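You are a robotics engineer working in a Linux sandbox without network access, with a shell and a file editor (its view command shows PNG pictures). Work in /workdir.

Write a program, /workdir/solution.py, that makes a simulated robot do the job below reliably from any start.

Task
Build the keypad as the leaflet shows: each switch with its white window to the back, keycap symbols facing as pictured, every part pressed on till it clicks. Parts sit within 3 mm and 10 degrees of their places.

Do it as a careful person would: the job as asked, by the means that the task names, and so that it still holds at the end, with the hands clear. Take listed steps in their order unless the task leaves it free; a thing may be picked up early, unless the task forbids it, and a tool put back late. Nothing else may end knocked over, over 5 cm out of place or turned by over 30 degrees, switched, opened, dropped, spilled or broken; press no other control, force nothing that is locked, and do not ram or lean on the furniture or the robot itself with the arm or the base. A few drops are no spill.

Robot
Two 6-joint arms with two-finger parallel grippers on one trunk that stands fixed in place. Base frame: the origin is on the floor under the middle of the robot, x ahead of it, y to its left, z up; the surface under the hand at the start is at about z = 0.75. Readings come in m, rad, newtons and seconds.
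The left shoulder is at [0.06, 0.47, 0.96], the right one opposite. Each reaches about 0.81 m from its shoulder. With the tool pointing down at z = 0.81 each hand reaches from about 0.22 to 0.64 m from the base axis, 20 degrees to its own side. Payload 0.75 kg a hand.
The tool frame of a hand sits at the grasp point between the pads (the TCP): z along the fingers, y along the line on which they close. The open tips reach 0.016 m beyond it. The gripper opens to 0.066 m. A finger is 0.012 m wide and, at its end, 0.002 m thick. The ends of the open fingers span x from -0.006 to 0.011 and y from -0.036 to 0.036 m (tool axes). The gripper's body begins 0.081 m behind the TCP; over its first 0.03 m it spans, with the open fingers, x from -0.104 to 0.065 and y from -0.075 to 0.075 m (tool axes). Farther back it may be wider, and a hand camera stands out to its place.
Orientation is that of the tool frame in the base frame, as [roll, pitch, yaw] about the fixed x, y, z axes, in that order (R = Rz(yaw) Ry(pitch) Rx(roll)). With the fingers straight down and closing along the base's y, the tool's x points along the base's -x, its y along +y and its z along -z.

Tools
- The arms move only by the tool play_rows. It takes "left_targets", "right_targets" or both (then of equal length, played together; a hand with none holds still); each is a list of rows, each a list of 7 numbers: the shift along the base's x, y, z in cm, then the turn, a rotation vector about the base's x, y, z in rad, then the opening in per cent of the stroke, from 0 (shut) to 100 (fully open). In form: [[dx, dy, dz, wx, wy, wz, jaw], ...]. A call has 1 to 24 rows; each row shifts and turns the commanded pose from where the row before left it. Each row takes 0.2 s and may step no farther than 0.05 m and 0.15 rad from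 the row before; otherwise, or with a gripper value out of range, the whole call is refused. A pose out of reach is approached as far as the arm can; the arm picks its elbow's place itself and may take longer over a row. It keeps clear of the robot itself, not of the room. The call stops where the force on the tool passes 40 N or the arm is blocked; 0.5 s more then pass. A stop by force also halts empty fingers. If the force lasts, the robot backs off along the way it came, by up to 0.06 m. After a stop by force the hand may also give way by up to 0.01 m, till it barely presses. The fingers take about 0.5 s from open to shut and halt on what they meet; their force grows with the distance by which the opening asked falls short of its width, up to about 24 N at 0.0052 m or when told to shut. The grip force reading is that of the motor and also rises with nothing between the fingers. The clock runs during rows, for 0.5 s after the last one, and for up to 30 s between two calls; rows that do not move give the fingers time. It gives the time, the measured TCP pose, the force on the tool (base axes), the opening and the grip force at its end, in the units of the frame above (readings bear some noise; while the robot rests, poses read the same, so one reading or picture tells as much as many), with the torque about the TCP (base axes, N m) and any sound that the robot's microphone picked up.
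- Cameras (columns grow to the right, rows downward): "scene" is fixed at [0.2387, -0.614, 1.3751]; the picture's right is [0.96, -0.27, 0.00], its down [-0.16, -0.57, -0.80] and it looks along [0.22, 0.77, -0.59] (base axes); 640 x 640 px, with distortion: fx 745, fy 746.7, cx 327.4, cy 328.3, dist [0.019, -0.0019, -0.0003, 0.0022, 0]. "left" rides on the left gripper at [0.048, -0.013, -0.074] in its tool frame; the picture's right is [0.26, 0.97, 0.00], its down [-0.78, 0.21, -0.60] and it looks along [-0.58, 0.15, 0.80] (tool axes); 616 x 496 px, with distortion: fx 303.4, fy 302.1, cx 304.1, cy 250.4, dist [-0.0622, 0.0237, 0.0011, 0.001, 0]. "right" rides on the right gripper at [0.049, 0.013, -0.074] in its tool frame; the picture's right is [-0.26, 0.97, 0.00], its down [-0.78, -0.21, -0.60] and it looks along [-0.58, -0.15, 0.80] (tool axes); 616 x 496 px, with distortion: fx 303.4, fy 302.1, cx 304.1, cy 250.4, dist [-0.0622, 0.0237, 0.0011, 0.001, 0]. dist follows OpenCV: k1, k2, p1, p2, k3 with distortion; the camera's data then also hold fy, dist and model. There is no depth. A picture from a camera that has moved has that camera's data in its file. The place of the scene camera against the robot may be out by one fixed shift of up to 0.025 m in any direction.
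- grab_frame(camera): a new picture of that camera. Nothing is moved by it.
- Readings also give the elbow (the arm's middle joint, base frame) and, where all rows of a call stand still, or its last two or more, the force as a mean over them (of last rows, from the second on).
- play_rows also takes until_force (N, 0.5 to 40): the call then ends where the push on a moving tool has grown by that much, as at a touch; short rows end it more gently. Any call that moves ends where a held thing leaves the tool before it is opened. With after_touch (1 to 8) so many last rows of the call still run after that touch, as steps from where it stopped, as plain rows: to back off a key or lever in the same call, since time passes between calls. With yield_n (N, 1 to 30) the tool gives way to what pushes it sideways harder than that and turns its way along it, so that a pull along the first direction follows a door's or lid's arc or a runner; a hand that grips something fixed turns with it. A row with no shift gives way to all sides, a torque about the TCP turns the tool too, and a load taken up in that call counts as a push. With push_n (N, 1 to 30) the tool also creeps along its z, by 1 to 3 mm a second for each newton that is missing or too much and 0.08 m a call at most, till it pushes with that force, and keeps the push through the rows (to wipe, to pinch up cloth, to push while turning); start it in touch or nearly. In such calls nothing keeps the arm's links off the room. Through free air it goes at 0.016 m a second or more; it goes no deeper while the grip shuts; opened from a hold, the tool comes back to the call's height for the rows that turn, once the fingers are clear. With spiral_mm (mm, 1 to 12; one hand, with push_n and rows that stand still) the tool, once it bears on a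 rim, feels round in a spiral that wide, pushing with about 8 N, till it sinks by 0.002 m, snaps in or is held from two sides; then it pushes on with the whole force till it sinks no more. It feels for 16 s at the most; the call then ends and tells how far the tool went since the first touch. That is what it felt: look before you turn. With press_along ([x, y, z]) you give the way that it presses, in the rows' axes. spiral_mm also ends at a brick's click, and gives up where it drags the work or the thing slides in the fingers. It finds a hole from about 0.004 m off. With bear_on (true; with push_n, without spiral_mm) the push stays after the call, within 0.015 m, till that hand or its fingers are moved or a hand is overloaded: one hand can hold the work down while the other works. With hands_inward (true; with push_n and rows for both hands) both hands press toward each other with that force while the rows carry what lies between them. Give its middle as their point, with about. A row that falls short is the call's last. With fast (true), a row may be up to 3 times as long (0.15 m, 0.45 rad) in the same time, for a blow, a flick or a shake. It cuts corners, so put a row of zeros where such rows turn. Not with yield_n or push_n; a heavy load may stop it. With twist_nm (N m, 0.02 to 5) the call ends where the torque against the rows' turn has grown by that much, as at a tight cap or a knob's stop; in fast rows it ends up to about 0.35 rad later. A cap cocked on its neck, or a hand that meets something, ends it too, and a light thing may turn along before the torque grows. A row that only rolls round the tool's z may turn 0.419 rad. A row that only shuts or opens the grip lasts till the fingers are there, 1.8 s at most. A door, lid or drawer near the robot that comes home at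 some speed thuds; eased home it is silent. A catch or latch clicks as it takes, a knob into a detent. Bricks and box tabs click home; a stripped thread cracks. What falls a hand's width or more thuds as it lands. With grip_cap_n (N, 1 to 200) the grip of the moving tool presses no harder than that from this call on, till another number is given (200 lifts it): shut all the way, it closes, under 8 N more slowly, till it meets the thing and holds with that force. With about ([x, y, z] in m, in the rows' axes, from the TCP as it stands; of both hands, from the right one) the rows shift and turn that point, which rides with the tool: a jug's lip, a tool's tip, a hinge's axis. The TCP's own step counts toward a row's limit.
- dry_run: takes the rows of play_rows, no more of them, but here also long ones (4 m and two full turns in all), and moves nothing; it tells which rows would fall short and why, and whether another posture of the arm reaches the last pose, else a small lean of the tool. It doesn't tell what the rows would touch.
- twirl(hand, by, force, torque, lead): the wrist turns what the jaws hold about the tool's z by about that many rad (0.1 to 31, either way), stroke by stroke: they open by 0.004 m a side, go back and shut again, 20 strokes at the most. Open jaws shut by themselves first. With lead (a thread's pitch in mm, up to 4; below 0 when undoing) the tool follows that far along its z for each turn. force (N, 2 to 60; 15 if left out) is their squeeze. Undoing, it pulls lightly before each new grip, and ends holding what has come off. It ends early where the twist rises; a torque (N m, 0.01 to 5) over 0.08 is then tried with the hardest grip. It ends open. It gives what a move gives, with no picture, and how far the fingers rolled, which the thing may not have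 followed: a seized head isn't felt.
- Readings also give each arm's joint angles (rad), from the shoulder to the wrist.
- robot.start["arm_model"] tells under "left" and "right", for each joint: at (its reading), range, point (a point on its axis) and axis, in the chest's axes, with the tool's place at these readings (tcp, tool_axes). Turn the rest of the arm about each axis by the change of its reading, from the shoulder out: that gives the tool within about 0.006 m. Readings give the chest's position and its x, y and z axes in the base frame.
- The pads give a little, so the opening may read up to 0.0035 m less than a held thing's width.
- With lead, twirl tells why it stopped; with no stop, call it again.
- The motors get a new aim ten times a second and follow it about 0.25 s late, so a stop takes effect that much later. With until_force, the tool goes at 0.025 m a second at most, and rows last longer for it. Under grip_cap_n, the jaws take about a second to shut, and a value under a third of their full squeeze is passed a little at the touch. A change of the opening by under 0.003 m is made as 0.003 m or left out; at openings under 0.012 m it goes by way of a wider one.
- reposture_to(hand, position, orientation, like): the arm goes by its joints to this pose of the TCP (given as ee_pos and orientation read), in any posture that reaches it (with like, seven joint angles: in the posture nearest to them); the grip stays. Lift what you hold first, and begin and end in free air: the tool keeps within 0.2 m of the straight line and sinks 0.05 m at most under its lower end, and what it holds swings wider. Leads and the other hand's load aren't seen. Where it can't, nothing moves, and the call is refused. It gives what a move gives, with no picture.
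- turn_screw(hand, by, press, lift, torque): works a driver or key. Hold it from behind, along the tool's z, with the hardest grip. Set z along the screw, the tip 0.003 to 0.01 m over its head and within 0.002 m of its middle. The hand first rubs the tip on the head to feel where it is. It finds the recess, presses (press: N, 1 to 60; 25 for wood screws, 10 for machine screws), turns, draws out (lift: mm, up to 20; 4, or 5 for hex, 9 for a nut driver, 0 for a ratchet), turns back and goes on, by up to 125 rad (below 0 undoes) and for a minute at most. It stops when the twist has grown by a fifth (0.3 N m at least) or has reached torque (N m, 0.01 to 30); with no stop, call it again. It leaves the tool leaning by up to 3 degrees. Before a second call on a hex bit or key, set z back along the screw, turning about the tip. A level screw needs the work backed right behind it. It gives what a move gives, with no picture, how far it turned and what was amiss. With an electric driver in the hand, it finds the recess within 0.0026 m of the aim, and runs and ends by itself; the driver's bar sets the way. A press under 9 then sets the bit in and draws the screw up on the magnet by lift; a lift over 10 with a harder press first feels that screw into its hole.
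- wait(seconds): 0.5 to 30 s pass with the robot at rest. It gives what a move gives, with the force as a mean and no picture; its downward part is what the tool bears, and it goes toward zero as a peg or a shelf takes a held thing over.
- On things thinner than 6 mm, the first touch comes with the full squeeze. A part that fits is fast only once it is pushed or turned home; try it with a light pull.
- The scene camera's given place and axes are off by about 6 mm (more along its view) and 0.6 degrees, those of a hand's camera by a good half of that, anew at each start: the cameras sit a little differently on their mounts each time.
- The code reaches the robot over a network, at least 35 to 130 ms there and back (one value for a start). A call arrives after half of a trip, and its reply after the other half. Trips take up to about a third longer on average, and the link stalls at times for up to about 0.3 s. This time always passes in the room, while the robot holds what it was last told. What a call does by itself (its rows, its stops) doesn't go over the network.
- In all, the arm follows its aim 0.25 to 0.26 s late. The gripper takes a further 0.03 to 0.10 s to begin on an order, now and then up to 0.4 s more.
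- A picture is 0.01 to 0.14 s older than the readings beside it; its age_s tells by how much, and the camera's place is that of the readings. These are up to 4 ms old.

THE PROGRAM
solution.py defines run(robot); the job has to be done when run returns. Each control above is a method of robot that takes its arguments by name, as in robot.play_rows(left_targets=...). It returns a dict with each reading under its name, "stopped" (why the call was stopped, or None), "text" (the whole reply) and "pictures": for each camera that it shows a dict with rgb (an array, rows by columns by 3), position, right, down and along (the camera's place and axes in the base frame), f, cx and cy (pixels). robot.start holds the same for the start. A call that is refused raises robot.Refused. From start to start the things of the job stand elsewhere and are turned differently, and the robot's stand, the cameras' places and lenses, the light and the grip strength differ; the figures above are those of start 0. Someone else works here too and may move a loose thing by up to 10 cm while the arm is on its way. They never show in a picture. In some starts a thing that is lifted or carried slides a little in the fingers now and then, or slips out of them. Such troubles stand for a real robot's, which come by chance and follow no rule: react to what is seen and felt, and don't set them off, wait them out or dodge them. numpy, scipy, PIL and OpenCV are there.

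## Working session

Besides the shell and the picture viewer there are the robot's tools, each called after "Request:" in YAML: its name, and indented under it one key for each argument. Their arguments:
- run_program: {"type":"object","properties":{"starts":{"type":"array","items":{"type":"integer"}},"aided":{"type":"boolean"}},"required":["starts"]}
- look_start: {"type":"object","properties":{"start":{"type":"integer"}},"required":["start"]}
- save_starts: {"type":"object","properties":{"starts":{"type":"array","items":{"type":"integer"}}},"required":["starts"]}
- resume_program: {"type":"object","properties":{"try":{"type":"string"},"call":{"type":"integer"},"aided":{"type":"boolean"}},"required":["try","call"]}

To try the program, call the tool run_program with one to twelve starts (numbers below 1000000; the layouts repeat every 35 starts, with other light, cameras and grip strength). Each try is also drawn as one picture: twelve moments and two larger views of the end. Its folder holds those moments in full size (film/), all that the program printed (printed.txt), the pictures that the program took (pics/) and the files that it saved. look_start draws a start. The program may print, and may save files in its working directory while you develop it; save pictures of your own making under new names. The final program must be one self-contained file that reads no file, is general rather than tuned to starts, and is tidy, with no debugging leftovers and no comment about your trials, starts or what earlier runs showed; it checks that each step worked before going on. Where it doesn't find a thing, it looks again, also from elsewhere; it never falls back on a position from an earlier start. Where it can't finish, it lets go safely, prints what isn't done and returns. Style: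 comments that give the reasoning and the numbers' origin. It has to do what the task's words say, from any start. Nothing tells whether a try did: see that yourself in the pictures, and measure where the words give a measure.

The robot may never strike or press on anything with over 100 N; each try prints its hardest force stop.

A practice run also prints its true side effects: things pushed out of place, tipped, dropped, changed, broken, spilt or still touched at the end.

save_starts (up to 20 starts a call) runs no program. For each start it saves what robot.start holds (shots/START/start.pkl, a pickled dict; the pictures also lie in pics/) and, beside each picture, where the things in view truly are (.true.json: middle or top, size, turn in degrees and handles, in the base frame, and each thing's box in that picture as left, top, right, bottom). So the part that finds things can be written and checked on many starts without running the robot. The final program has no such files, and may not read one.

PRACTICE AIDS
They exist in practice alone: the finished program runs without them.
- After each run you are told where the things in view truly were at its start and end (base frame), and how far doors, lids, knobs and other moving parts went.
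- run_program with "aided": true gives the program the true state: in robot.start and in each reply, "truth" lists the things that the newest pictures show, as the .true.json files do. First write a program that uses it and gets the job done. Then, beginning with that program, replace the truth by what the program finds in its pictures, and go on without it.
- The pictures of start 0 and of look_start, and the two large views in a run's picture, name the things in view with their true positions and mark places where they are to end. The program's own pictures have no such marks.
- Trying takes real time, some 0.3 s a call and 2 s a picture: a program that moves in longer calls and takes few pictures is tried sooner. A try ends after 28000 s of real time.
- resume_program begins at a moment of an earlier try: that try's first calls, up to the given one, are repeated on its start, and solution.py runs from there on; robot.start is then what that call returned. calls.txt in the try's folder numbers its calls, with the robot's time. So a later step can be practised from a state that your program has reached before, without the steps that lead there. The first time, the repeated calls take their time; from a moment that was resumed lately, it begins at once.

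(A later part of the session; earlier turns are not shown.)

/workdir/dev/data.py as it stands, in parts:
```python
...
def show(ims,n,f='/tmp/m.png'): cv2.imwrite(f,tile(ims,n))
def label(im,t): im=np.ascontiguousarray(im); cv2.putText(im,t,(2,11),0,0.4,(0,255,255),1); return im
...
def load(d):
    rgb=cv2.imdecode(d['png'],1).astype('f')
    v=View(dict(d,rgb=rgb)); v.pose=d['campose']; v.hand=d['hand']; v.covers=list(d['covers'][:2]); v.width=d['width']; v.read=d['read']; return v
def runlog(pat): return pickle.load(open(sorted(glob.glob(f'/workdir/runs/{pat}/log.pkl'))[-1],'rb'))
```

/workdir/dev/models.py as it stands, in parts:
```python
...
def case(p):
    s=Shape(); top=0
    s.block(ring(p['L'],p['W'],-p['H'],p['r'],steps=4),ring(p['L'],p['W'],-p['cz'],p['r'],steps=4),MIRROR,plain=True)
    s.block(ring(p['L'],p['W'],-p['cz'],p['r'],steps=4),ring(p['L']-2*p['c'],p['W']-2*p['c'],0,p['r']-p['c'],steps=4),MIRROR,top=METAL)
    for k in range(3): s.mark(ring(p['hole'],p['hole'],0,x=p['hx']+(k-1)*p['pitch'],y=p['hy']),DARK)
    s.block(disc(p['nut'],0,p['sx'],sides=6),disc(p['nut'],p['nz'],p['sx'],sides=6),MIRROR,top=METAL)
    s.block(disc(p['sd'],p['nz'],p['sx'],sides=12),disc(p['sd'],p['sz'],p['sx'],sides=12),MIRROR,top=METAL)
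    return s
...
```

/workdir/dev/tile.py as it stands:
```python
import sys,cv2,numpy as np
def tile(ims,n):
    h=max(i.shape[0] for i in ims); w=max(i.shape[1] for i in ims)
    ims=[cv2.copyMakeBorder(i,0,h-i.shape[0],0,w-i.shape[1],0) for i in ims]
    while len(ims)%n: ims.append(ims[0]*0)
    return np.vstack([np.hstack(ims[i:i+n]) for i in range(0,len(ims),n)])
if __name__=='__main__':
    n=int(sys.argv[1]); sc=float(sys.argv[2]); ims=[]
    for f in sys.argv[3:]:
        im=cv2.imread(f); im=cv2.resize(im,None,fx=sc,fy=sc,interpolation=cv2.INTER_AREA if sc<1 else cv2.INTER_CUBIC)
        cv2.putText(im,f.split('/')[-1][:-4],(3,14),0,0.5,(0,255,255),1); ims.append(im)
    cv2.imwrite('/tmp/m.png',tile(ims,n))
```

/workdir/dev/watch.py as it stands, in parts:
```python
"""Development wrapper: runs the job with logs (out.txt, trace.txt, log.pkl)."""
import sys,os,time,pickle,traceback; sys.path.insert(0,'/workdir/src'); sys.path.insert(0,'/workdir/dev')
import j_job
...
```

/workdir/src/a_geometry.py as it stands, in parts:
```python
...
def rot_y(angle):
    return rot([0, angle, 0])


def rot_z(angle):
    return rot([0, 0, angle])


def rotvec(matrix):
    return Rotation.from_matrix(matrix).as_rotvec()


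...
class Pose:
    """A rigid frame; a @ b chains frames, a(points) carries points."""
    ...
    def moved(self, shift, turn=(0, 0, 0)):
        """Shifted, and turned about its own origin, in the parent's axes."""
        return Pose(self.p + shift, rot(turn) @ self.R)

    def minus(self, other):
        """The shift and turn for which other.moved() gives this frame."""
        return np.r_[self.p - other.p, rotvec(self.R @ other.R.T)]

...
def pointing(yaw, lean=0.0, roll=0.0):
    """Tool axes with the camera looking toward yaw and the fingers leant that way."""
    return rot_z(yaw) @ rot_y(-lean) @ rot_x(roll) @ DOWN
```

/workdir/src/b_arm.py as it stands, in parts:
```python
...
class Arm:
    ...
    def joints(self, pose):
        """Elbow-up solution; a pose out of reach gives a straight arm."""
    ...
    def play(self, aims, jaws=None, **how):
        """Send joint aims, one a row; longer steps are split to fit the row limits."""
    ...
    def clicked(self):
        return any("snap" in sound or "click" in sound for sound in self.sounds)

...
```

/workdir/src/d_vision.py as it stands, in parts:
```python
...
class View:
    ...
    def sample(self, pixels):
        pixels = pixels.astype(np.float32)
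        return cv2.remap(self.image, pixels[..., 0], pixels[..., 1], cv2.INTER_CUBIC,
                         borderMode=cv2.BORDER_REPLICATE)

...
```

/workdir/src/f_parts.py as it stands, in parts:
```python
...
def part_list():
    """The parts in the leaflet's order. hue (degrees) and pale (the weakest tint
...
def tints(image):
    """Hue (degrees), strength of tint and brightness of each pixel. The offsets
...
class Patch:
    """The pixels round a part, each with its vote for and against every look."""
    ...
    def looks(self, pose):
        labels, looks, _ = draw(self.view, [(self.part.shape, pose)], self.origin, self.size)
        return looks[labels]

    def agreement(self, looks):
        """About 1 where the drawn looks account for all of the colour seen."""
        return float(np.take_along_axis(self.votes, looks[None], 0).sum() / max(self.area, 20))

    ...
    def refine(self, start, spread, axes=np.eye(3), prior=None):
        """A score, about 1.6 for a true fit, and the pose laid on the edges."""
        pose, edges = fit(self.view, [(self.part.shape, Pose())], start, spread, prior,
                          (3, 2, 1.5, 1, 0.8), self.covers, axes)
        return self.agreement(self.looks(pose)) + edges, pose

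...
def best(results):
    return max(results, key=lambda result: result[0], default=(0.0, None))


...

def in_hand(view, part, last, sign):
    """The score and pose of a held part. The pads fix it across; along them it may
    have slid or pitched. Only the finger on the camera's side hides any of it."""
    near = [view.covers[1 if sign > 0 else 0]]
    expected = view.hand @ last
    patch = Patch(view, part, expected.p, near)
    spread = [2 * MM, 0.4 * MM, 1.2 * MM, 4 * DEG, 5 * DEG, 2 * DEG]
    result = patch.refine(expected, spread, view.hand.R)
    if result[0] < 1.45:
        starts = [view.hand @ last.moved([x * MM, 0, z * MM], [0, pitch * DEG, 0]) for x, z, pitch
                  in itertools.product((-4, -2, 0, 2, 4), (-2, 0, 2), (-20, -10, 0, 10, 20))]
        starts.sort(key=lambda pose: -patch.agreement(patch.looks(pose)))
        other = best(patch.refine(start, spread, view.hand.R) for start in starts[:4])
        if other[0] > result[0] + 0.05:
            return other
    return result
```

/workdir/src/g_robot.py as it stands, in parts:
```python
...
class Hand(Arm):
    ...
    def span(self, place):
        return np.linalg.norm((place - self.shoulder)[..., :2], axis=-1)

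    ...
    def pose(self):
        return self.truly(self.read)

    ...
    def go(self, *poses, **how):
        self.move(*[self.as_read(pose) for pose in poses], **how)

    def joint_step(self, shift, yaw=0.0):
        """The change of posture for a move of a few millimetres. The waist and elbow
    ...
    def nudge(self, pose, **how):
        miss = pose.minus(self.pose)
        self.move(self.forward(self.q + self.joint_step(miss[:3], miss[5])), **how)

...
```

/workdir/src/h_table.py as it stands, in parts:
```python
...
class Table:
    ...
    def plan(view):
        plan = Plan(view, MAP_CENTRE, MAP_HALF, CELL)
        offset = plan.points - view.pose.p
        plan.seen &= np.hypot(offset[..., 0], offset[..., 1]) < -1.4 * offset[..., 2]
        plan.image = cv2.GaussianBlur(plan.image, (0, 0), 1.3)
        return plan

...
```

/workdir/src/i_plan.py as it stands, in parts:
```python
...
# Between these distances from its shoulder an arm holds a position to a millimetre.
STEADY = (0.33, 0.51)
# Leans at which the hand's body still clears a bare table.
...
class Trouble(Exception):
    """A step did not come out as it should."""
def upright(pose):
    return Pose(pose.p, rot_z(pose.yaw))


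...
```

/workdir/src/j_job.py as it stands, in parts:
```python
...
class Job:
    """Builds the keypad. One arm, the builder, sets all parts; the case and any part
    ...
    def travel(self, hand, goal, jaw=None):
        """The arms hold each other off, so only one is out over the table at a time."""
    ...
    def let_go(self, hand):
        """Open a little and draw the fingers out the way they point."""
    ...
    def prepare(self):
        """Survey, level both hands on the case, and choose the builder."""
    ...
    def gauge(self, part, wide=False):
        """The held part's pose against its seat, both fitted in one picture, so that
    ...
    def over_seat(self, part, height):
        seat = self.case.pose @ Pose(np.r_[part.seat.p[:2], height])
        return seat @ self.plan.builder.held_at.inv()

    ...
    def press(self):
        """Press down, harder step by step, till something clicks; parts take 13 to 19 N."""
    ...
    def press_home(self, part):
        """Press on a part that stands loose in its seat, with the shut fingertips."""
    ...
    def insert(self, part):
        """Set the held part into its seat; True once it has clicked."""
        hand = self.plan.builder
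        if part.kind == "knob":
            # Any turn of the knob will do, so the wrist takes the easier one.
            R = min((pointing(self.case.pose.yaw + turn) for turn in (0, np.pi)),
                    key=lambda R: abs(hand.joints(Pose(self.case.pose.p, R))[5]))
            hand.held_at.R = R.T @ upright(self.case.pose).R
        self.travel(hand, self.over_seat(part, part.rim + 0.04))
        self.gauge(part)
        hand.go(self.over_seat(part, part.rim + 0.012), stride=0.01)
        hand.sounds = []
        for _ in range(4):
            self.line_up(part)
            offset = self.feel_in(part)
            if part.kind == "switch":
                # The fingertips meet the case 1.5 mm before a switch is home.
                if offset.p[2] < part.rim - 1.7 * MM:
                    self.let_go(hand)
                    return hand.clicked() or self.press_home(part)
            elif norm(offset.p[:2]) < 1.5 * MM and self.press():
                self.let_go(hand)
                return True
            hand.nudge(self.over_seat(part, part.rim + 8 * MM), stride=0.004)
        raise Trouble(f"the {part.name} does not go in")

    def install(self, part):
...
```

```bash
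cd /workdir && cat > dev/ed.py <<'E'
def sub(f,a,b,n=1):
    f='/workdir/src/'+f; s=open(f).read(); assert s.count(a)>=1,(f,a); open(f,'w').write(s.replace(a,b,n))
def between(f,a,b,new):
    f='/workdir/src/'+f; s=open(f).read(); i=s.index(a); j=s.index(b,i) if b else len(s); open(f,'w').write(s[:i]+new+s[j:])
E
python - <<'E'
import sys; sys.path.insert(0,'/workdir/dev')
from ed import *
sub('i_plan.py','STEADY = (0.33, 0.51)','STEADY = (0.38, 0.51)')
between('f_parts.py','def in_hand(',None,'''def in_hand(view, part, last, sign):
    """The score and pose of a held part. The pads fix it across; along them it may
    have slid or pitched. Only the finger on the camera's side hides any of it."""
    near = [view.covers[1 if sign > 0 else 0]]
    patch = Patch(view, part, view.hand(last.p), near)
    square = pointing(np.round(Pose(R=DOWN @ last.R).yaw / np.pi) * np.pi).T
    pitch = rotvec(last.R @ square.T)[1]

    def lying(x, z, pitch):
        return view.hand @ Pose([x, 0, z], rot_y(pitch) @ square)

    spread = [2 * MM, 0.4 * MM, 1.0 * MM, 1.5 * DEG, 2.5 * DEG, 1.2 * DEG]
    result = patch.refine(lying(last.p[0], last.p[2], 0.7 * pitch), spread, view.hand.R)
    if result[0] < 1.45:
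        starts = [lying(last.p[0] + x * MM, last.p[2] + z * MM, pitch * DEG) for x, z, pitch
                  in itertools.product((-4, -2, 0, 2, 4), (-2, 0, 2), (-24, -12, 0, 12, 24))]
        starts.sort(key=lambda pose: -patch.agreement(patch.looks(pose)))
        other = best(patch.refine(start, spread, view.hand.R) for start in starts[:4])
        if other[0] > result[0] + 0.1:
            return other
    return result
''')
sub('j_job.py','''            hand.held_at.R = R.T @ upright(self.case.pose).R
''','''            hand.held_at.R = R.T @ rot_z(self.case.pose.yaw)
''')
E
cat > solution.py <<'E'
import sys,os; sys.path.insert(0,'/workdir/dev')
import watch,j_job
from j_job import *
def trial(s,part,mode,depth):
    h=s.plan.builder; note=j_job.note
    h.go(s.over_seat(part,part.rim+.005),stride=.006); off=s.gauge(part)
    seat=s.over_seat(part,part.rim); m=seat.minus(h.pose); r=h.span(seat.p)
    rest=h.q+h.joint_step(m[:3],m[5])+SAG; e2=np.eye(6)[1]
    up=rest-e2*(BAND[1]+.004/r); down=rest+e2*(BAND[1]+depth/r); out=[]
    C=s.case.pose.R
    def stir(rad,n=12,per=6):
        a=np.arange(1,n+1)*2*np.pi/per; R=rad*np.minimum(1,np.minimum(np.arange(1,n+1)/2,(n-np.arange(1,n+1))/3))
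        return [h.joint_step([x*np.cos(t),x*np.sin(t),0]) for x,t in zip(R,a)]
    shift=np.zeros(6)
    for k in range(10 if mode=='peck' else 6):
        if mode=='peck' or k==0: rows=[up,up]*(k>0)+[(rest+down)/2,down,down]
        elif mode=='stir3': rows=[down+d for d in stir(.003)]
        elif mode=='stir5': rows=[down+d for d in stir(.005)]
        h.play([a+shift for a in rows]); miss=seat.p-h.pose.p
        out.append('(%.1f %.1f|%.1f)'%tuple(-C.T@miss*1000))
        if miss[2]>(.0012 if part.kind=='cap' else .002): break
        shift+=.5*h.joint_step([*miss[:2],0])
    off=s.gauge(part)
    print(part.name[:6],mode,depth*1000,'r %.2f'%r,' '.join(out),'seen',off.p*1000,h.sounds,file=RES,flush=True)
    return off
def insert(s,part):
    h=s.plan.builder
    if part.kind=='knob':
        R = min((pointing(s.case.pose.yaw + turn) for turn in (0, np.pi)),key=lambda R: abs(h.joints(Pose(s.case.pose.p, R))[5])); h.held_at.R = R.T @ rot_z(s.case.pose.yaw)
    s.travel(h,s.over_seat(part,part.rim+.04)); s.gauge(part); h.sounds=[]
    modes=[('peck',.003),('stir3',.003),('stir5',.003),('stir5',.006)]*2+[('stir5',.004)]*5
    for i,(mode,depth) in enumerate(modes):
        off=trial(s,part,mode,depth)
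        if i>=7 and off.p[2]<part.rim-.001:
            if part.kind=='switch': s.let_go(h); return h.clicked() or s.press_home(part)
            if s.press(): s.let_go(h); return True
        h.nudge(h.pose.moved([0,0,.012]),stride=.004)
    raise Trouble('no')
def build(s):
    s.prepare()
    for part in [s.parts[i] for i in (0,3,6)]:
        s.install(part); s.seated.append(part); s.plan.loose.remove(part)
Job.insert=insert; Job.build=build
def run(robot):
    global RES; RES=open('res.txt','w'); watch.run(robot)
E
```

```text
(no output)
```

Request:
run_program:
  starts: [478,513]
  aided: true

```text
start 478: the program ran to its end; ended at 354 s after 201 calls; force stops 0; side effects: none; picture: runs/025_start478/film.png
truly, at the start (base frame, m): keypad case middle [0.439, 0.067, 0.767], turned 149.0 degrees; blue key switch middle [0.293, 0.303, 0.759], turned -11.0 degrees; orange key switch middle [0.492, 0.164, 0.759], turned -137.0 degrees; purple key switch middle [0.445, 0.338, 0.759], turned -66.0 degrees; yellow keycap middle [0.403, 0.229, 0.764], turned -99.0 degrees; green keycap middle [0.263, 0.266, 0.755], turned 164.0 degrees; red keycap middle [0.317, 0.073, 0.755], turned -141.0 degrees; volume knob middle [0.284, 0.163, 0.758], turned -63.0 degrees; keycap rack middle [0.399, -0.07, 0.755], turned -90.0 degrees; switch rack middle [0.399, 0.25, 0.755], turned -90.0 degrees; fuse middle [0.407, -0.253, 0.77], turned -90.0 degrees; leaflet middle [0.633, 0.05, 0.883], turned -89.0 degrees; fuse cap middle [0.407, -0.305, 0.78], turned -90.0 degrees; power valve middle [0.549, -0.253, 0.8], turned -90.0 degrees; valve rack middle [0.477, -0.305, 0.76], turned -90.0 degrees; rectifier valve middle [0.549, -0.305, 0.804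], turned -90.0 degrees
truly, at the end (base frame, m): keypad case middle [0.401, 0.384, 0.767], turned 88.0 degrees; blue key switch middle [0.34, 0.137, 0.759], turned -59.0 degrees; orange key switch middle [0.492, 0.164, 0.759], turned -137.0 degrees; purple key switch middle [0.445, 0.338, 0.759], turned -66.0 degrees; yellow keycap middle [0.403, 0.229, 0.764], turned -99.0 degrees; green keycap middle [0.263, 0.266, 0.755], turned 164.0 degrees; red keycap middle [0.317, 0.073, 0.755], turned -141.0 degrees; volume knob middle [0.284, 0.163, 0.758], turned -63.0 degrees; red patch lead middle [0.335, 0.547, 0.754]; yellow power lead middle [0.233, 0.547, 0.752]; pilot lamp lens middle [0.407, -0.357, 0.778], turned -90.0 degrees; amplifier chassis middle [0.467, -0.59, 0.815], turned -90.0 degrees; fuse cap middle [0.407, -0.305, 0.78], turned -90.0 degrees; preamp valve middle [0.477, -0.305, 0.789], turned -90.0 degrees; pedalboard middle [0.47, 0.72, 0.797], turned -90.0 degrees; power valve middle [0.549, -0.357, 0.8], turned -90.0 degrees
Stopped: no
Not done: blue switch, orange switch, purple switch, yellow cap, green cap, red cap, knob

start 513: the program ran to its end; ended at 271 s after 166 calls; force stops 0; side effects: none; picture: runs/025_start513/film.png
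truly, at the start (base frame, m): keypad case middle [0.439, 0.067, 0.767], turned 149.0 degrees; blue key switch middle [0.293, 0.303, 0.759], turned -11.0 degrees; orange key switch middle [0.492, 0.165, 0.759], turned -137.0 degrees; purple key switch middle [0.444, 0.339, 0.759], turned -66.0 degrees; yellow keycap middle [0.403, 0.229, 0.764], turned -99.0 degrees; green keycap middle [0.263, 0.266, 0.755], turned 164.0 degrees; red keycap middle [0.317, 0.073, 0.755], turned -141.0 degrees; volume knob middle [0.284, 0.163, 0.758], turned -63.0 degrees; keycap rack middle [0.399, -0.07, 0.755], turned -90.0 degrees; switch rack middle [0.399, 0.25, 0.755], turned -90.0 degrees; fuse middle [0.407, -0.253, 0.77], turned -90.0 degrees; preamp valve middle [0.477, -0.253, 0.789], turned -90.0 degrees; leaflet middle [0.633, 0.05, 0.883], turned -89.0 degrees; red patch lead middle [0.335, 0.547, 0.754]; fuse cap middle [0.407, -0.305, 0.78], turned -90.0 degrees; power valve middle [0.549, -0.253, 0.8], turned -90.0 degrees
truly, at the end (base frame, m): keypad case middle [0.517, 0.394, 0.767], turned 29.0 degrees; blue key switch middle [0.484, 0.375, 0.773], turned 29.0 degrees; orange key switch middle [0.492, 0.165, 0.759], turned -137.0 degrees; yellow keycap middle [0.403, 0.229, 0.764], turned -99.0 degrees; green keycap middle [0.263, 0.266, 0.755], turned 164.0 degrees; red keycap middle [0.317, 0.073, 0.755], turned -141.0 degrees; volume knob middle [0.284, 0.163, 0.758], turned -63.0 degrees; pilot lamp lens middle [0.407, -0.357, 0.778], turned -90.0 degrees; amplifier chassis middle [0.467, -0.59, 0.815], turned -90.0 degrees; fuse cap middle [0.407, -0.305, 0.78], turned -90.0 degrees; preamp valve middle [0.477, -0.305, 0.789], turned -90.0 degrees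; pedalboard middle [0.47, 0.72, 0.797], turned -90.0 degrees; power valve middle [0.549, -0.357, 0.8], turned -90.0 degrees; fuse middle [0.407, -0.253, 0.77], turned -90.0 degrees; valve rack middle [0.477, -0.305, 0.76], turned -90.0 degrees; switch rack middle [0.399, 0.25, 0.755], turned -90.0 degrees
Stopped: the yellow cap lies otherwise than it seemed
Not done: orange switch, purple switch, yellow cap, green cap, red cap, knob
```

```bash
cd /workdir && cat runs/025_start478/res.txt runs/025_start513/res.txt | cut -c1-250; grep -h -e ferry -e builder -e survey runs/025_*/out.txt | cut -c1-200; tail -5 runs/025_start513/out.txt | cut -c1-200
cat > dev/map.py <<'E'
import sys; sys.path.insert(0,'/workdir/dev')
from data import *
ims=[]
for pat in sys.argv[1:]:
    L=runlog(pat); d=[d for d in L if 'table' in d][1]; t=d['table']
    im=np.zeros(t['top'].shape+(3,),'uint8'); im[...,0]=np.clip(t['around']*900,0,255); im[t['top']]=(40,40,200); im[t['bare']]=(90,160,90)
    for n,x in d['truth'].items():
        if any(k in n for k in('switch','cap','knob','case')) and 'rack' not in n: cv2.circle(im,(int((x['centre'][1]+.43)/.002),int((x['centre'][0]+.04)/.002)),3,(255,255,255),-1)
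    ims.append(label(im[70:400][::-1,::-1],pat))
show(ims,4)
E
python dev/map.py 024_* 025_start478 025_start513
```

```text
blue s peck 3.0 r 0.36 (-1.0 -0.5|0.2) (-1.2 -1.7|3.3) (-0.5 -0.4|0.1) (-0.0 -0.0|0.6) (-0.4 -0.1|0.2) (0.6 -2.6|3.1) (-0.1 -2.3|3.2) (0.9 0.4|0.8) (0.8 -0.0|0.7) (0.8 -0.1|0.7) seen [ 1.8 -0.4  6.5] []
blue s stir3 3.0 r 0.36 (1.1 -0.7|0.9) (1.0 -0.8|0.8) (0.8 -0.9|1.0) (0.5 -1.0|0.9) (0.4 -0.9|0.9) (-0.2 -0.3|0.6) seen [ 1.2 -0.6  6.3] []
blue s stir5 3.0 r 0.37 (-1.3 0.6|-1.0) (0.1 1.3|-1.4) (0.1 1.3|-1.4) (0.1 1.2|-1.5) (0.1 1.3|-1.4) (0.1 1.0|-1.4) seen [-0.1 -0.1  3.7] []
blue s stir5 6.0 r 0.36 (-1.0 0.8|-1.2) (-1.1 0.7|-1.1) (-1.0 0.7|-1.3) (-1.0 0.8|-1.2) (-1.0 0.7|-1.3) (-1.0 0.6|-1.3) seen [-0.   0.1  3.7] []
blue s peck 3.0 r 0.36 (-1.2 1.1|-1.2) (-0.1 0.6|-1.1) (-0.1 0.5|-1.1) (-0.1 0.3|-1.2) (-0.1 0.3|-1.2) (0.3 0.1|-1.2) (0.1 -0.2|-0.7) (0.1 0.0|-1.1) (-0.1 -1.6|0.4) (0.1 -0.1|-1.0) seen [-0.1  0.1  3.9] []
blue s stir3 3.0 r 0.36 (-1.2 0.8|-1.5) (-1.1 0.8|-1.6) (-1.1 0.8|-1.6) (-1.1 0.8|-1.6) (-1.0 0.7|-1.6) (-1.0 0.7|-1.7) seen [-0.1  0.2  3.7] []
blue s stir5 3.0 r 0.36 (0.8 -0.1|1.5) (-1.5 0.4|-1.4) (-1.3 1.2|-1.2) (-1.5 1.4|-1.1) (-0.7 0.8|-1.3) (0.1 2.1|-1.3) seen [-0.3 -0.1  4.4] []
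blue s stir5 6.0 r 0.36 (0.2 0.8|0.2) (-0.1 0.5|-0.6) (-0.1 0.6|-0.7) (-0.1 0.5|-0.6) (-0.2 0.4|-0.6) (-0.2 0.4|-0.7) seen [ 0.9 -0.   5.2] []
blue s stir5 4.0 r 0.36 (-0.7 -0.0|0.8) (-0.7 0.1|0.7) (-0.4 0.6|0.6) (-0.6 -1.4|0.6) (0.3 -0.1|1.0) (0.3 0.6|0.8) seen [1.  0.7 6.6] []
blue s stir5 4.0 r 0.36 (0.3 -1.1|1.3) (-1.7 -0.6|1.2) (-1.5 -1.1|1.2) (-0.7 -0.2|1.1) (-0.3 0.3|1.1) (-0.3 0.5|1.1) seen [1.  0.  6.7] []
blue s stir5 4.0 r 0.36 (-0.0 -0.4|1.2) (-0.7 -0.1|1.2) (-0.9 -0.1|1.2) (-0.6 -0.2|1.2) (-0.7 -0.1|1.2) (-0.9 -0.1|1.2) seen [-0.  0.  6.] []
blue s stir5 4.0 r 0.36 (0.5 0.5|1.0) (0.0 0.2|0.9) (-0.5 -0.4|0.7) (-0.7 -0.3|0.7) (-0.8 -0.5|0.8) (-0.9 -0.4|0.8) seen [ 0.3 -0.1  6.3] []
blue s stir5 4.0 r 0.36 (-0.3 -0.8|0.9) (-1.3 -1.6|0.9) (-0.1 0.4|0.8) (0.0 0.2|0.8) (0.1 0.2|0.8) (0.2 0.1|0.8) seen [ 1.1 -0.2  6.6] []
blue s peck 3.0 r 0.45 (1.5 -1.4|1.1) (1.1 -1.1|1.1) (-0.9 -0.0|-2.0) seen [ 0.2 -0.   2.6] []
blue s stir3 3.0 r 0.45 (0.6 -0.9|0.8) (-0.1 0.7|-1.4) (0.0 0.4|-1.4) (0.0 0.1|-1.4) (-0.0 0.1|-1.4) (-0.1 -0.3|-1.5) seen [ 0.2 -0.3  3.4] []
blue s stir5 3.0 r 0.45 (0.7 -0.7|1.0) (-1.1 0.0|-0.2) (1.7 -1.3|-1.2) (-1.4 0.8|-1.5) (-1.2 1.1|-1.7) (-0.5 0.6|-1.7) seen [ 0.2 -0.3  3.6] []
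blue s stir5 6.0 r 0.45 (-0.2 -0.5|-2.2) seen [-0.   0.   3.3] []
blue s peck 3.0 r 0.45 (-0.2 -0.2|-1.1) (0.1 -0.2|-1.9) (0.1 0.3|-2.0) (0.1 0.4|-1.9) (0.3 0.3|-2.0) (-0.3 0.8|-1.8) (-0.2 0.3|-2.1) seen [ 0.3 -0.2  3.2] []
blue s stir3 3.0 r 0.45 (0.7 -0.1|0.4) (-1.7 1.7|-2.2) seen [ 0.1 -0.2  3.5] []
blue s stir5 3.0 r 0.44 (-0.4 1.3|1.2) (-0.0 0.7|0.1) (-1.5 1.1|-1.6) (-1.7 0.4|-1.6) (-1.4 -0.3|-1.6) (-1.7 0.6|-1.7) seen [ 0.2 -0.6  3.5] []
blue s stir5 6.0 r 0.44 (0.1 0.3|0.0) (-1.5 0.3|-1.9) (-1.5 0.1|-2.1) seen [ 0.2 -0.8  3.7] []
30s v7 survey leaflet 0.534 blueS:4 orangeS:10 purpleS:5 yellowC:5 greenC:5 redC:11,14 knob:7,143 case:12,157
51s v9 survey leaflet 0.538 blueS:5 orangeS:8 purpleS:8 yellowC:7 greenC:4 redC:5 knob:6,136 case:5
51s v9 builder [  6.5 120.5]
58s v10 ferry case 5.5 left y-32/l-0 -> [400. 380. 750.] y-90/l-0
32s v7 survey leaflet 0.536 blueS:4 orangeS:10 purpleS:4 yellowC:5 greenC:5 redC:11,15 knob:143,7,427 case:7,158
53s v9 survey leaflet 0.536 blueS:6 orangeS:12 purpleS:6 yellowC:9 greenC:5 redC:9 knob:9,135,394 case:2,200
53s v9 builder [  7.  120.7]
60s v10 ferry case 6.3 left y148/l-0 -> [390. 380. 750.] y60/l-0
98s v13 ferry case 15.1 left y60/l-0 -> [530. 390. 750.] y30/l-0
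248s v36 press 14 [-6.3  2.2 28.8] [486.3 377.5 782.2] ['heard: snap']
252s v37 spot case 0.63 [519.5 394.6 771.9] y27 T0 ERR [ 2.5  0.6 -0.1] y-2 T0
256s v38 spot yellow cap 1.59 [404.9 231.8 765.4] y-101 T0 ERR [1.9 2.8 1.4] y-2 T0
262s v39 track yellow cap 1.59 [404.4 230.  764.7] y-100 T1 ERR [1.4 1.  0.7] y-1 T0
263s v40 track yellow cap 0.93 [405.7 229.9 764.9] y-11 T1 ERR [2.7 0.9 0.9] y88 T0
```

View /tmp/m.png

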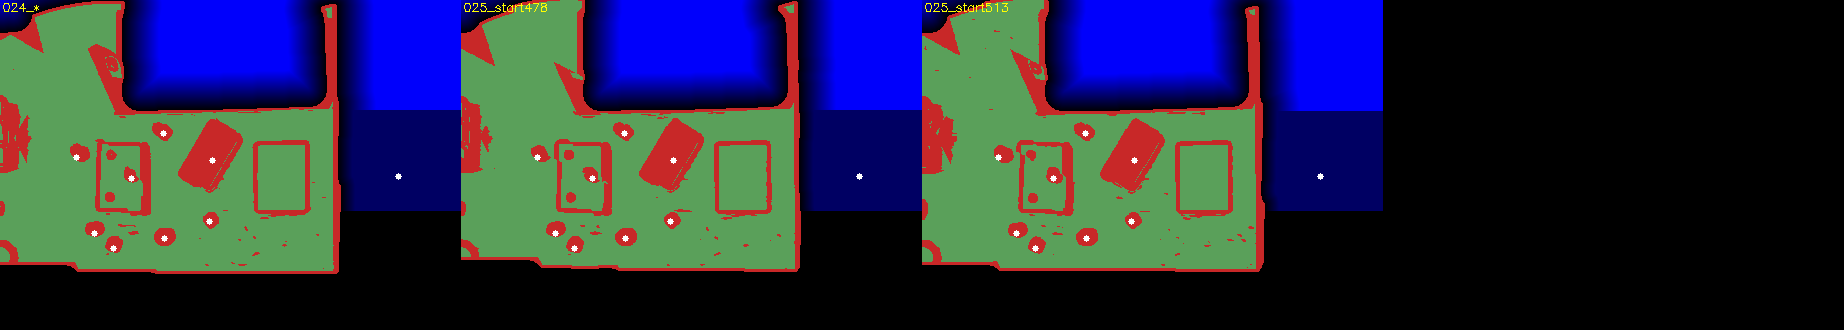

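```bash
cd /workdir && grep -e "gauge" -e "in hand" runs/025_start478/out.txt | awk '{$1="";print}' | paste - - | sed -e 's/in hand blue switch//' -e 's/F \[.*//' | cut -c1-170 | tail -18; python dev/ov.py 025_start478 4 50 22 38 40 42; python dev/ov.py 025_start513 4 70 38 39 40 36; cp /tmp/m.png /tmp/m2.png;  python dev/ov.py 025_start478 4 55 23 37 39 41; python -c "
import cv2,numpy as np,sys
sys.path.insert(0,'dev'); from tile import tile
cv2.imwrite('/tmp/m.png',tile([cv2.imread('/tmp/m.png'),cv2.imread('/tmp/m2.png')],1))"
```

```text
 v26  1.33 [ 0. 0.1 -3.6] [ 1.1 -1.6]	 v26 gauge [ 0.4 -2.7 12.3] [-0.8 0.9 0.3] TRUE [ 0. -2.3 12. ] y-1 T5 
 v27  1.26 [-0.1 0. -3.5] [ 0.9 -2.1]	 v27 gauge [-0.1 0.1 3.9] [0.5 0.2 0.2] TRUE [0.1 0.7 4. ] y-1 T5 
 v28  1.33 [-0.1 0.1 -3.6] [ 1.1 -1.8]	 v28 gauge [ 1. -1.1 11.3] [-0.5 0.3 0.8] TRUE [ 1. -1. 11.] y-1 T6 
 v29  1.3 [-0.2 0.1 -3.4] [ 0.9 -2.4]	 v29 gauge [-0.1 0.2 3.7] [ 0.3 -0.5 0.2] TRUE [0. 1. 4.] y-1 T5 
 v30  1.29 [ 0. 0.2 -3.6] [ 1.3 -2. ]	 v30 gauge [ 2.4 -1.6 11.1] [-0.6 0.4 0.7] TRUE [ 3.1 -1.6 11. ] y0 T6 
 v31  1.38 [-0.1 0.1 -3.9] [ 0.6 -2.9]	 v31 gauge [-0.3 -0.1 4.4] [ 1.1 -0.4 0.5] TRUE [0. 0.7 5. ] y0 T2 
 v32  1.43 [-0.1 0.1 -4.2] [ 0.7 -4.1]	 v32 gauge [ 1.7 -2.3 12.9] [-0.4 -1.2 1.1] TRUE [ 2.1 -1.3 12. ] y0 T3 
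 v33  1.46 [-0.2 0.1 -4.8] [ 0.4 -10.4]	 v33 gauge [ 0.9 -0. 5.2] [ 0.9 -6.8 -0.9] TRUE [1. 0.7 5. ] y-1 T6 
 v34  1.45 [ 0. 0. -5.] [ 0.6 -9.2]	 v34 gauge [ 3. -0.8 11.4] [-0.4 0.7 -0.1] TRUE [ 3. -0.2 11. ] y0 T0 
 v35  1.34 [ 0.1 0.1 -5.3] [ 0.3 -9.6]	 v35 gauge [1. 0.7 6.6] [0.8 1.6 0. ] TRUE [1. 0.7 6. ] y0 T1 
 v36  1.43 [ 0.1 -0. -5.2] [ 0.2 -9.1]	 v36 gauge [ 3.1 -1.3 10.6] [-0.1 0.7 0.5] TRUE [ 4.1 -1.2 10. ] y1 T1 
 v37  1.37 [ 0.2 0.1 -5.4] [ 0.4 -9.4]	 v37 gauge [1. 0. 6.7] [0.4 1. 0.7] TRUE [1. 0.7 6. ] y0 T0 
 v38  1.47 [ 0.1 -0. -5.2] [ 0.2 -9.1]	 v38 gauge [ 2. -0.9 10.7] [0.2 0.5 0.7] TRUE [ 2. -0.3 10. ] y0 T1 
 v39  1.41 [ 0. 0.1 -5. ] [ 0.3 -9.3]	 v39 gauge [-0. 0. 6.] [ 0.2 0.5 -0.4] TRUE [0. 0.7 6. ] y0 T0 
 v40  1.51 [ 0.1 0. -5.2] [ 0.2 -9.2]	 v40 gauge [ 2.3 -2.1 12.6] [-0. 0. 0.4] TRUE [ 3.1 -1.2 12. ] y0 T1 
 v41  1.41 [ 0.1 0.1 -5.4] [ 0.4 -9.6]	 v41 gauge [ 0.3 -0.1 6.3] [0.3 0.2 0.1] TRUE [ 1. -0.3 6. ] y0 T0 
 v42  1.47 [ 0.1 -0.1 -5.3] [ 0.2 -9.3]	 v42 gauge [ 1.7 -1.6 9.9] [ 0.3 0.3 -0. ] TRUE [ 2.1 -1.3 10. ] y0 T1 
 v43  1.38 [ 0.2 0.1 -5.4] [ 0.3 -9.5]	 v43 gauge [ 1.1 -0.2 6.6] [1.2 0.7 0.4] TRUE [ 1. -0.3 6. ] y0 T0 
```

View /tmp/m.png

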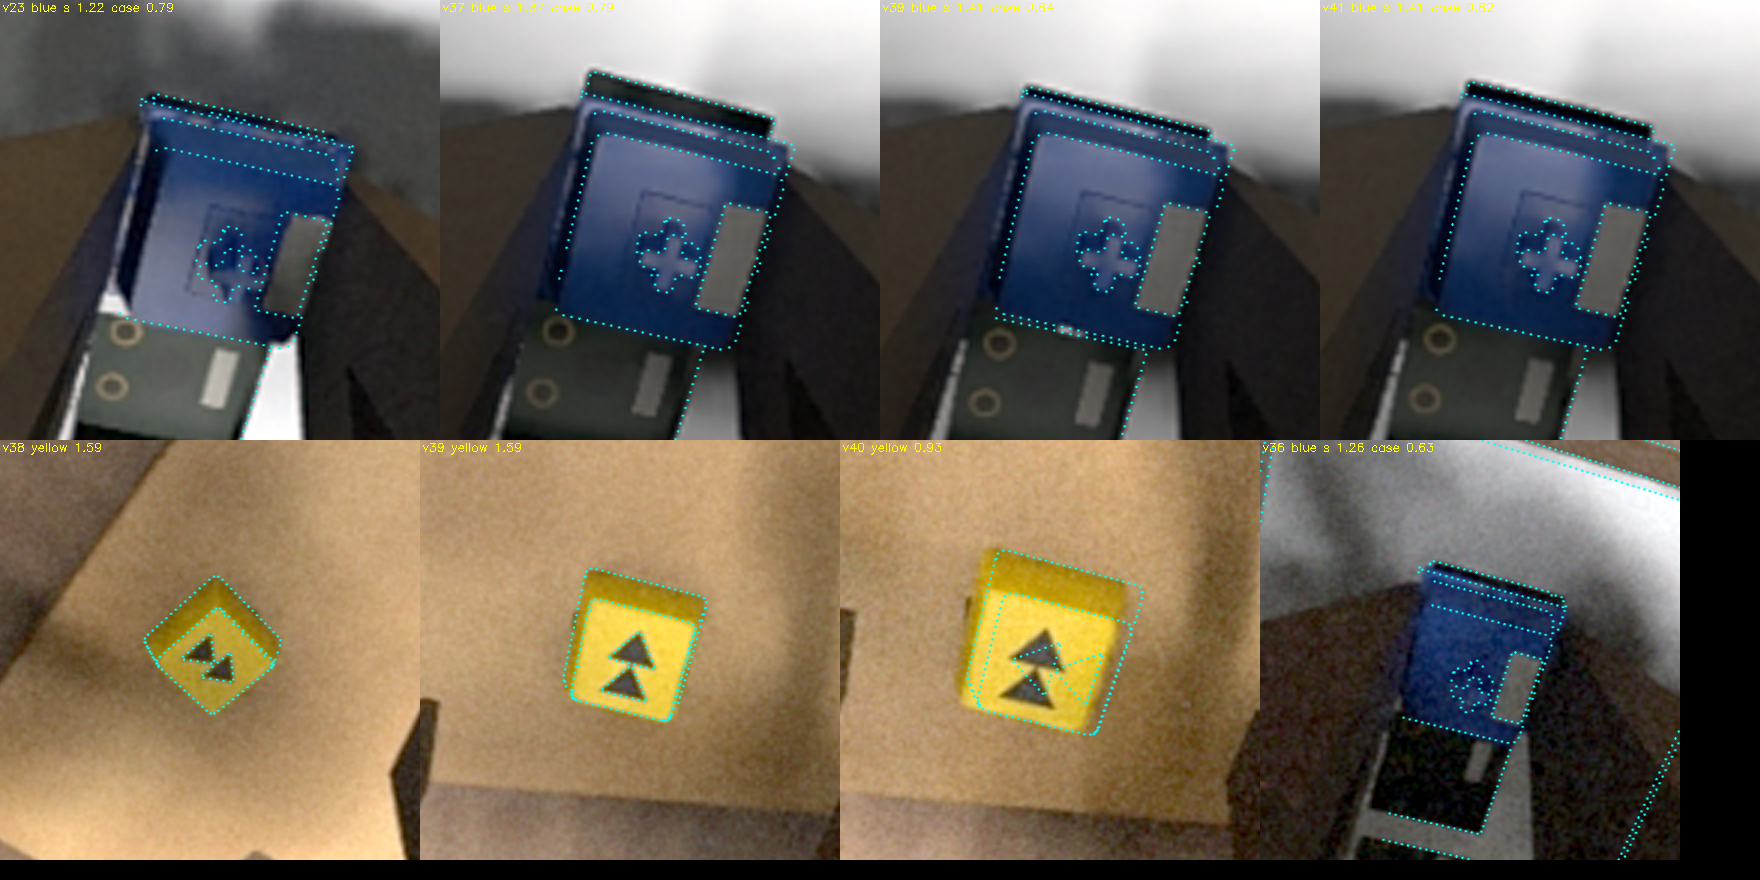

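```bash
cd /workdir && grep -h calibrated runs/025_*/out.txt; cat > dev/pm.py <<'E'
"""pm.py RUN:v,v RUN:v ... : patch masks"""
import sys; sys.path.insert(0,'/workdir/dev')
from data import *
from j_job import *
P={p.name:p for p in part_list()}; ims=[]
for a in sys.argv[1:]:
  L=runlog(a.split(':')[0])
  for i in map(int,a.split(':')[1].split(',')):
    d=L[i]; v=load(d); n=[n for n in d['notes'] if n[1]!='case'][0]; p=P[n[1]]
    pa=Patch(v,p,n[3].p if n[3] is not None else np.array(d['truth'][n[1]]['centre']),[v.covers[d['side']=='left']] if d['held'] else None)
    px=pa.origin+np.stack(np.meshgrid(*[np.arange(pa.size[0])]*2),-1); im=v.sample(px)
    h,t,b=tints(cv2.GaussianBlur(im,(0,0),1))
    a1=(255*np.clip(im[:,:,::-1]/np.percentile(im,99.5),0,1)**.7).astype('uint8')
    a2=(np.dstack([pa.votes[DARK],pa.votes[WHITE],pa.votes[BODY]]).clip(-1,1)*127+128).astype('uint8')
    a3=(np.dstack([0*t,(((h-p.hue+180)%360-180)/50+.5) if p.hue else 0*t,t/.5]).clip(0,1)*255).astype('uint8')
    ims.append(label(np.vstack([cv2.resize(x,(170,170),interpolation=cv2.INTER_NEAREST) for x in (a1,a2,a3)]),f"v{i} g{v.grain:.1f}"))
show(ims,11)
E
python dev/pm.py 024_*:47,48,50,52,35,37 025_start513:40,39,36 025_start478:23,39
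```

```text
15s v3 calibrated left 0.98 [104.7  98.4  94.7] [0.4 0.5 0.5 0.4] 1
30s v7 calibrated right 0.98 [105.2  98.8  93. ] [0.7 1.1 0.8 0.7] 1
15s v3 calibrated left 0.98 [ 94.8  99.8 109.6] [1.1 1.4 1.3 1.2] 1
32s v7 calibrated right 0.98 [ 93.6 101.  110.2] [0.9 1.4 1.2 1. ] 1
```

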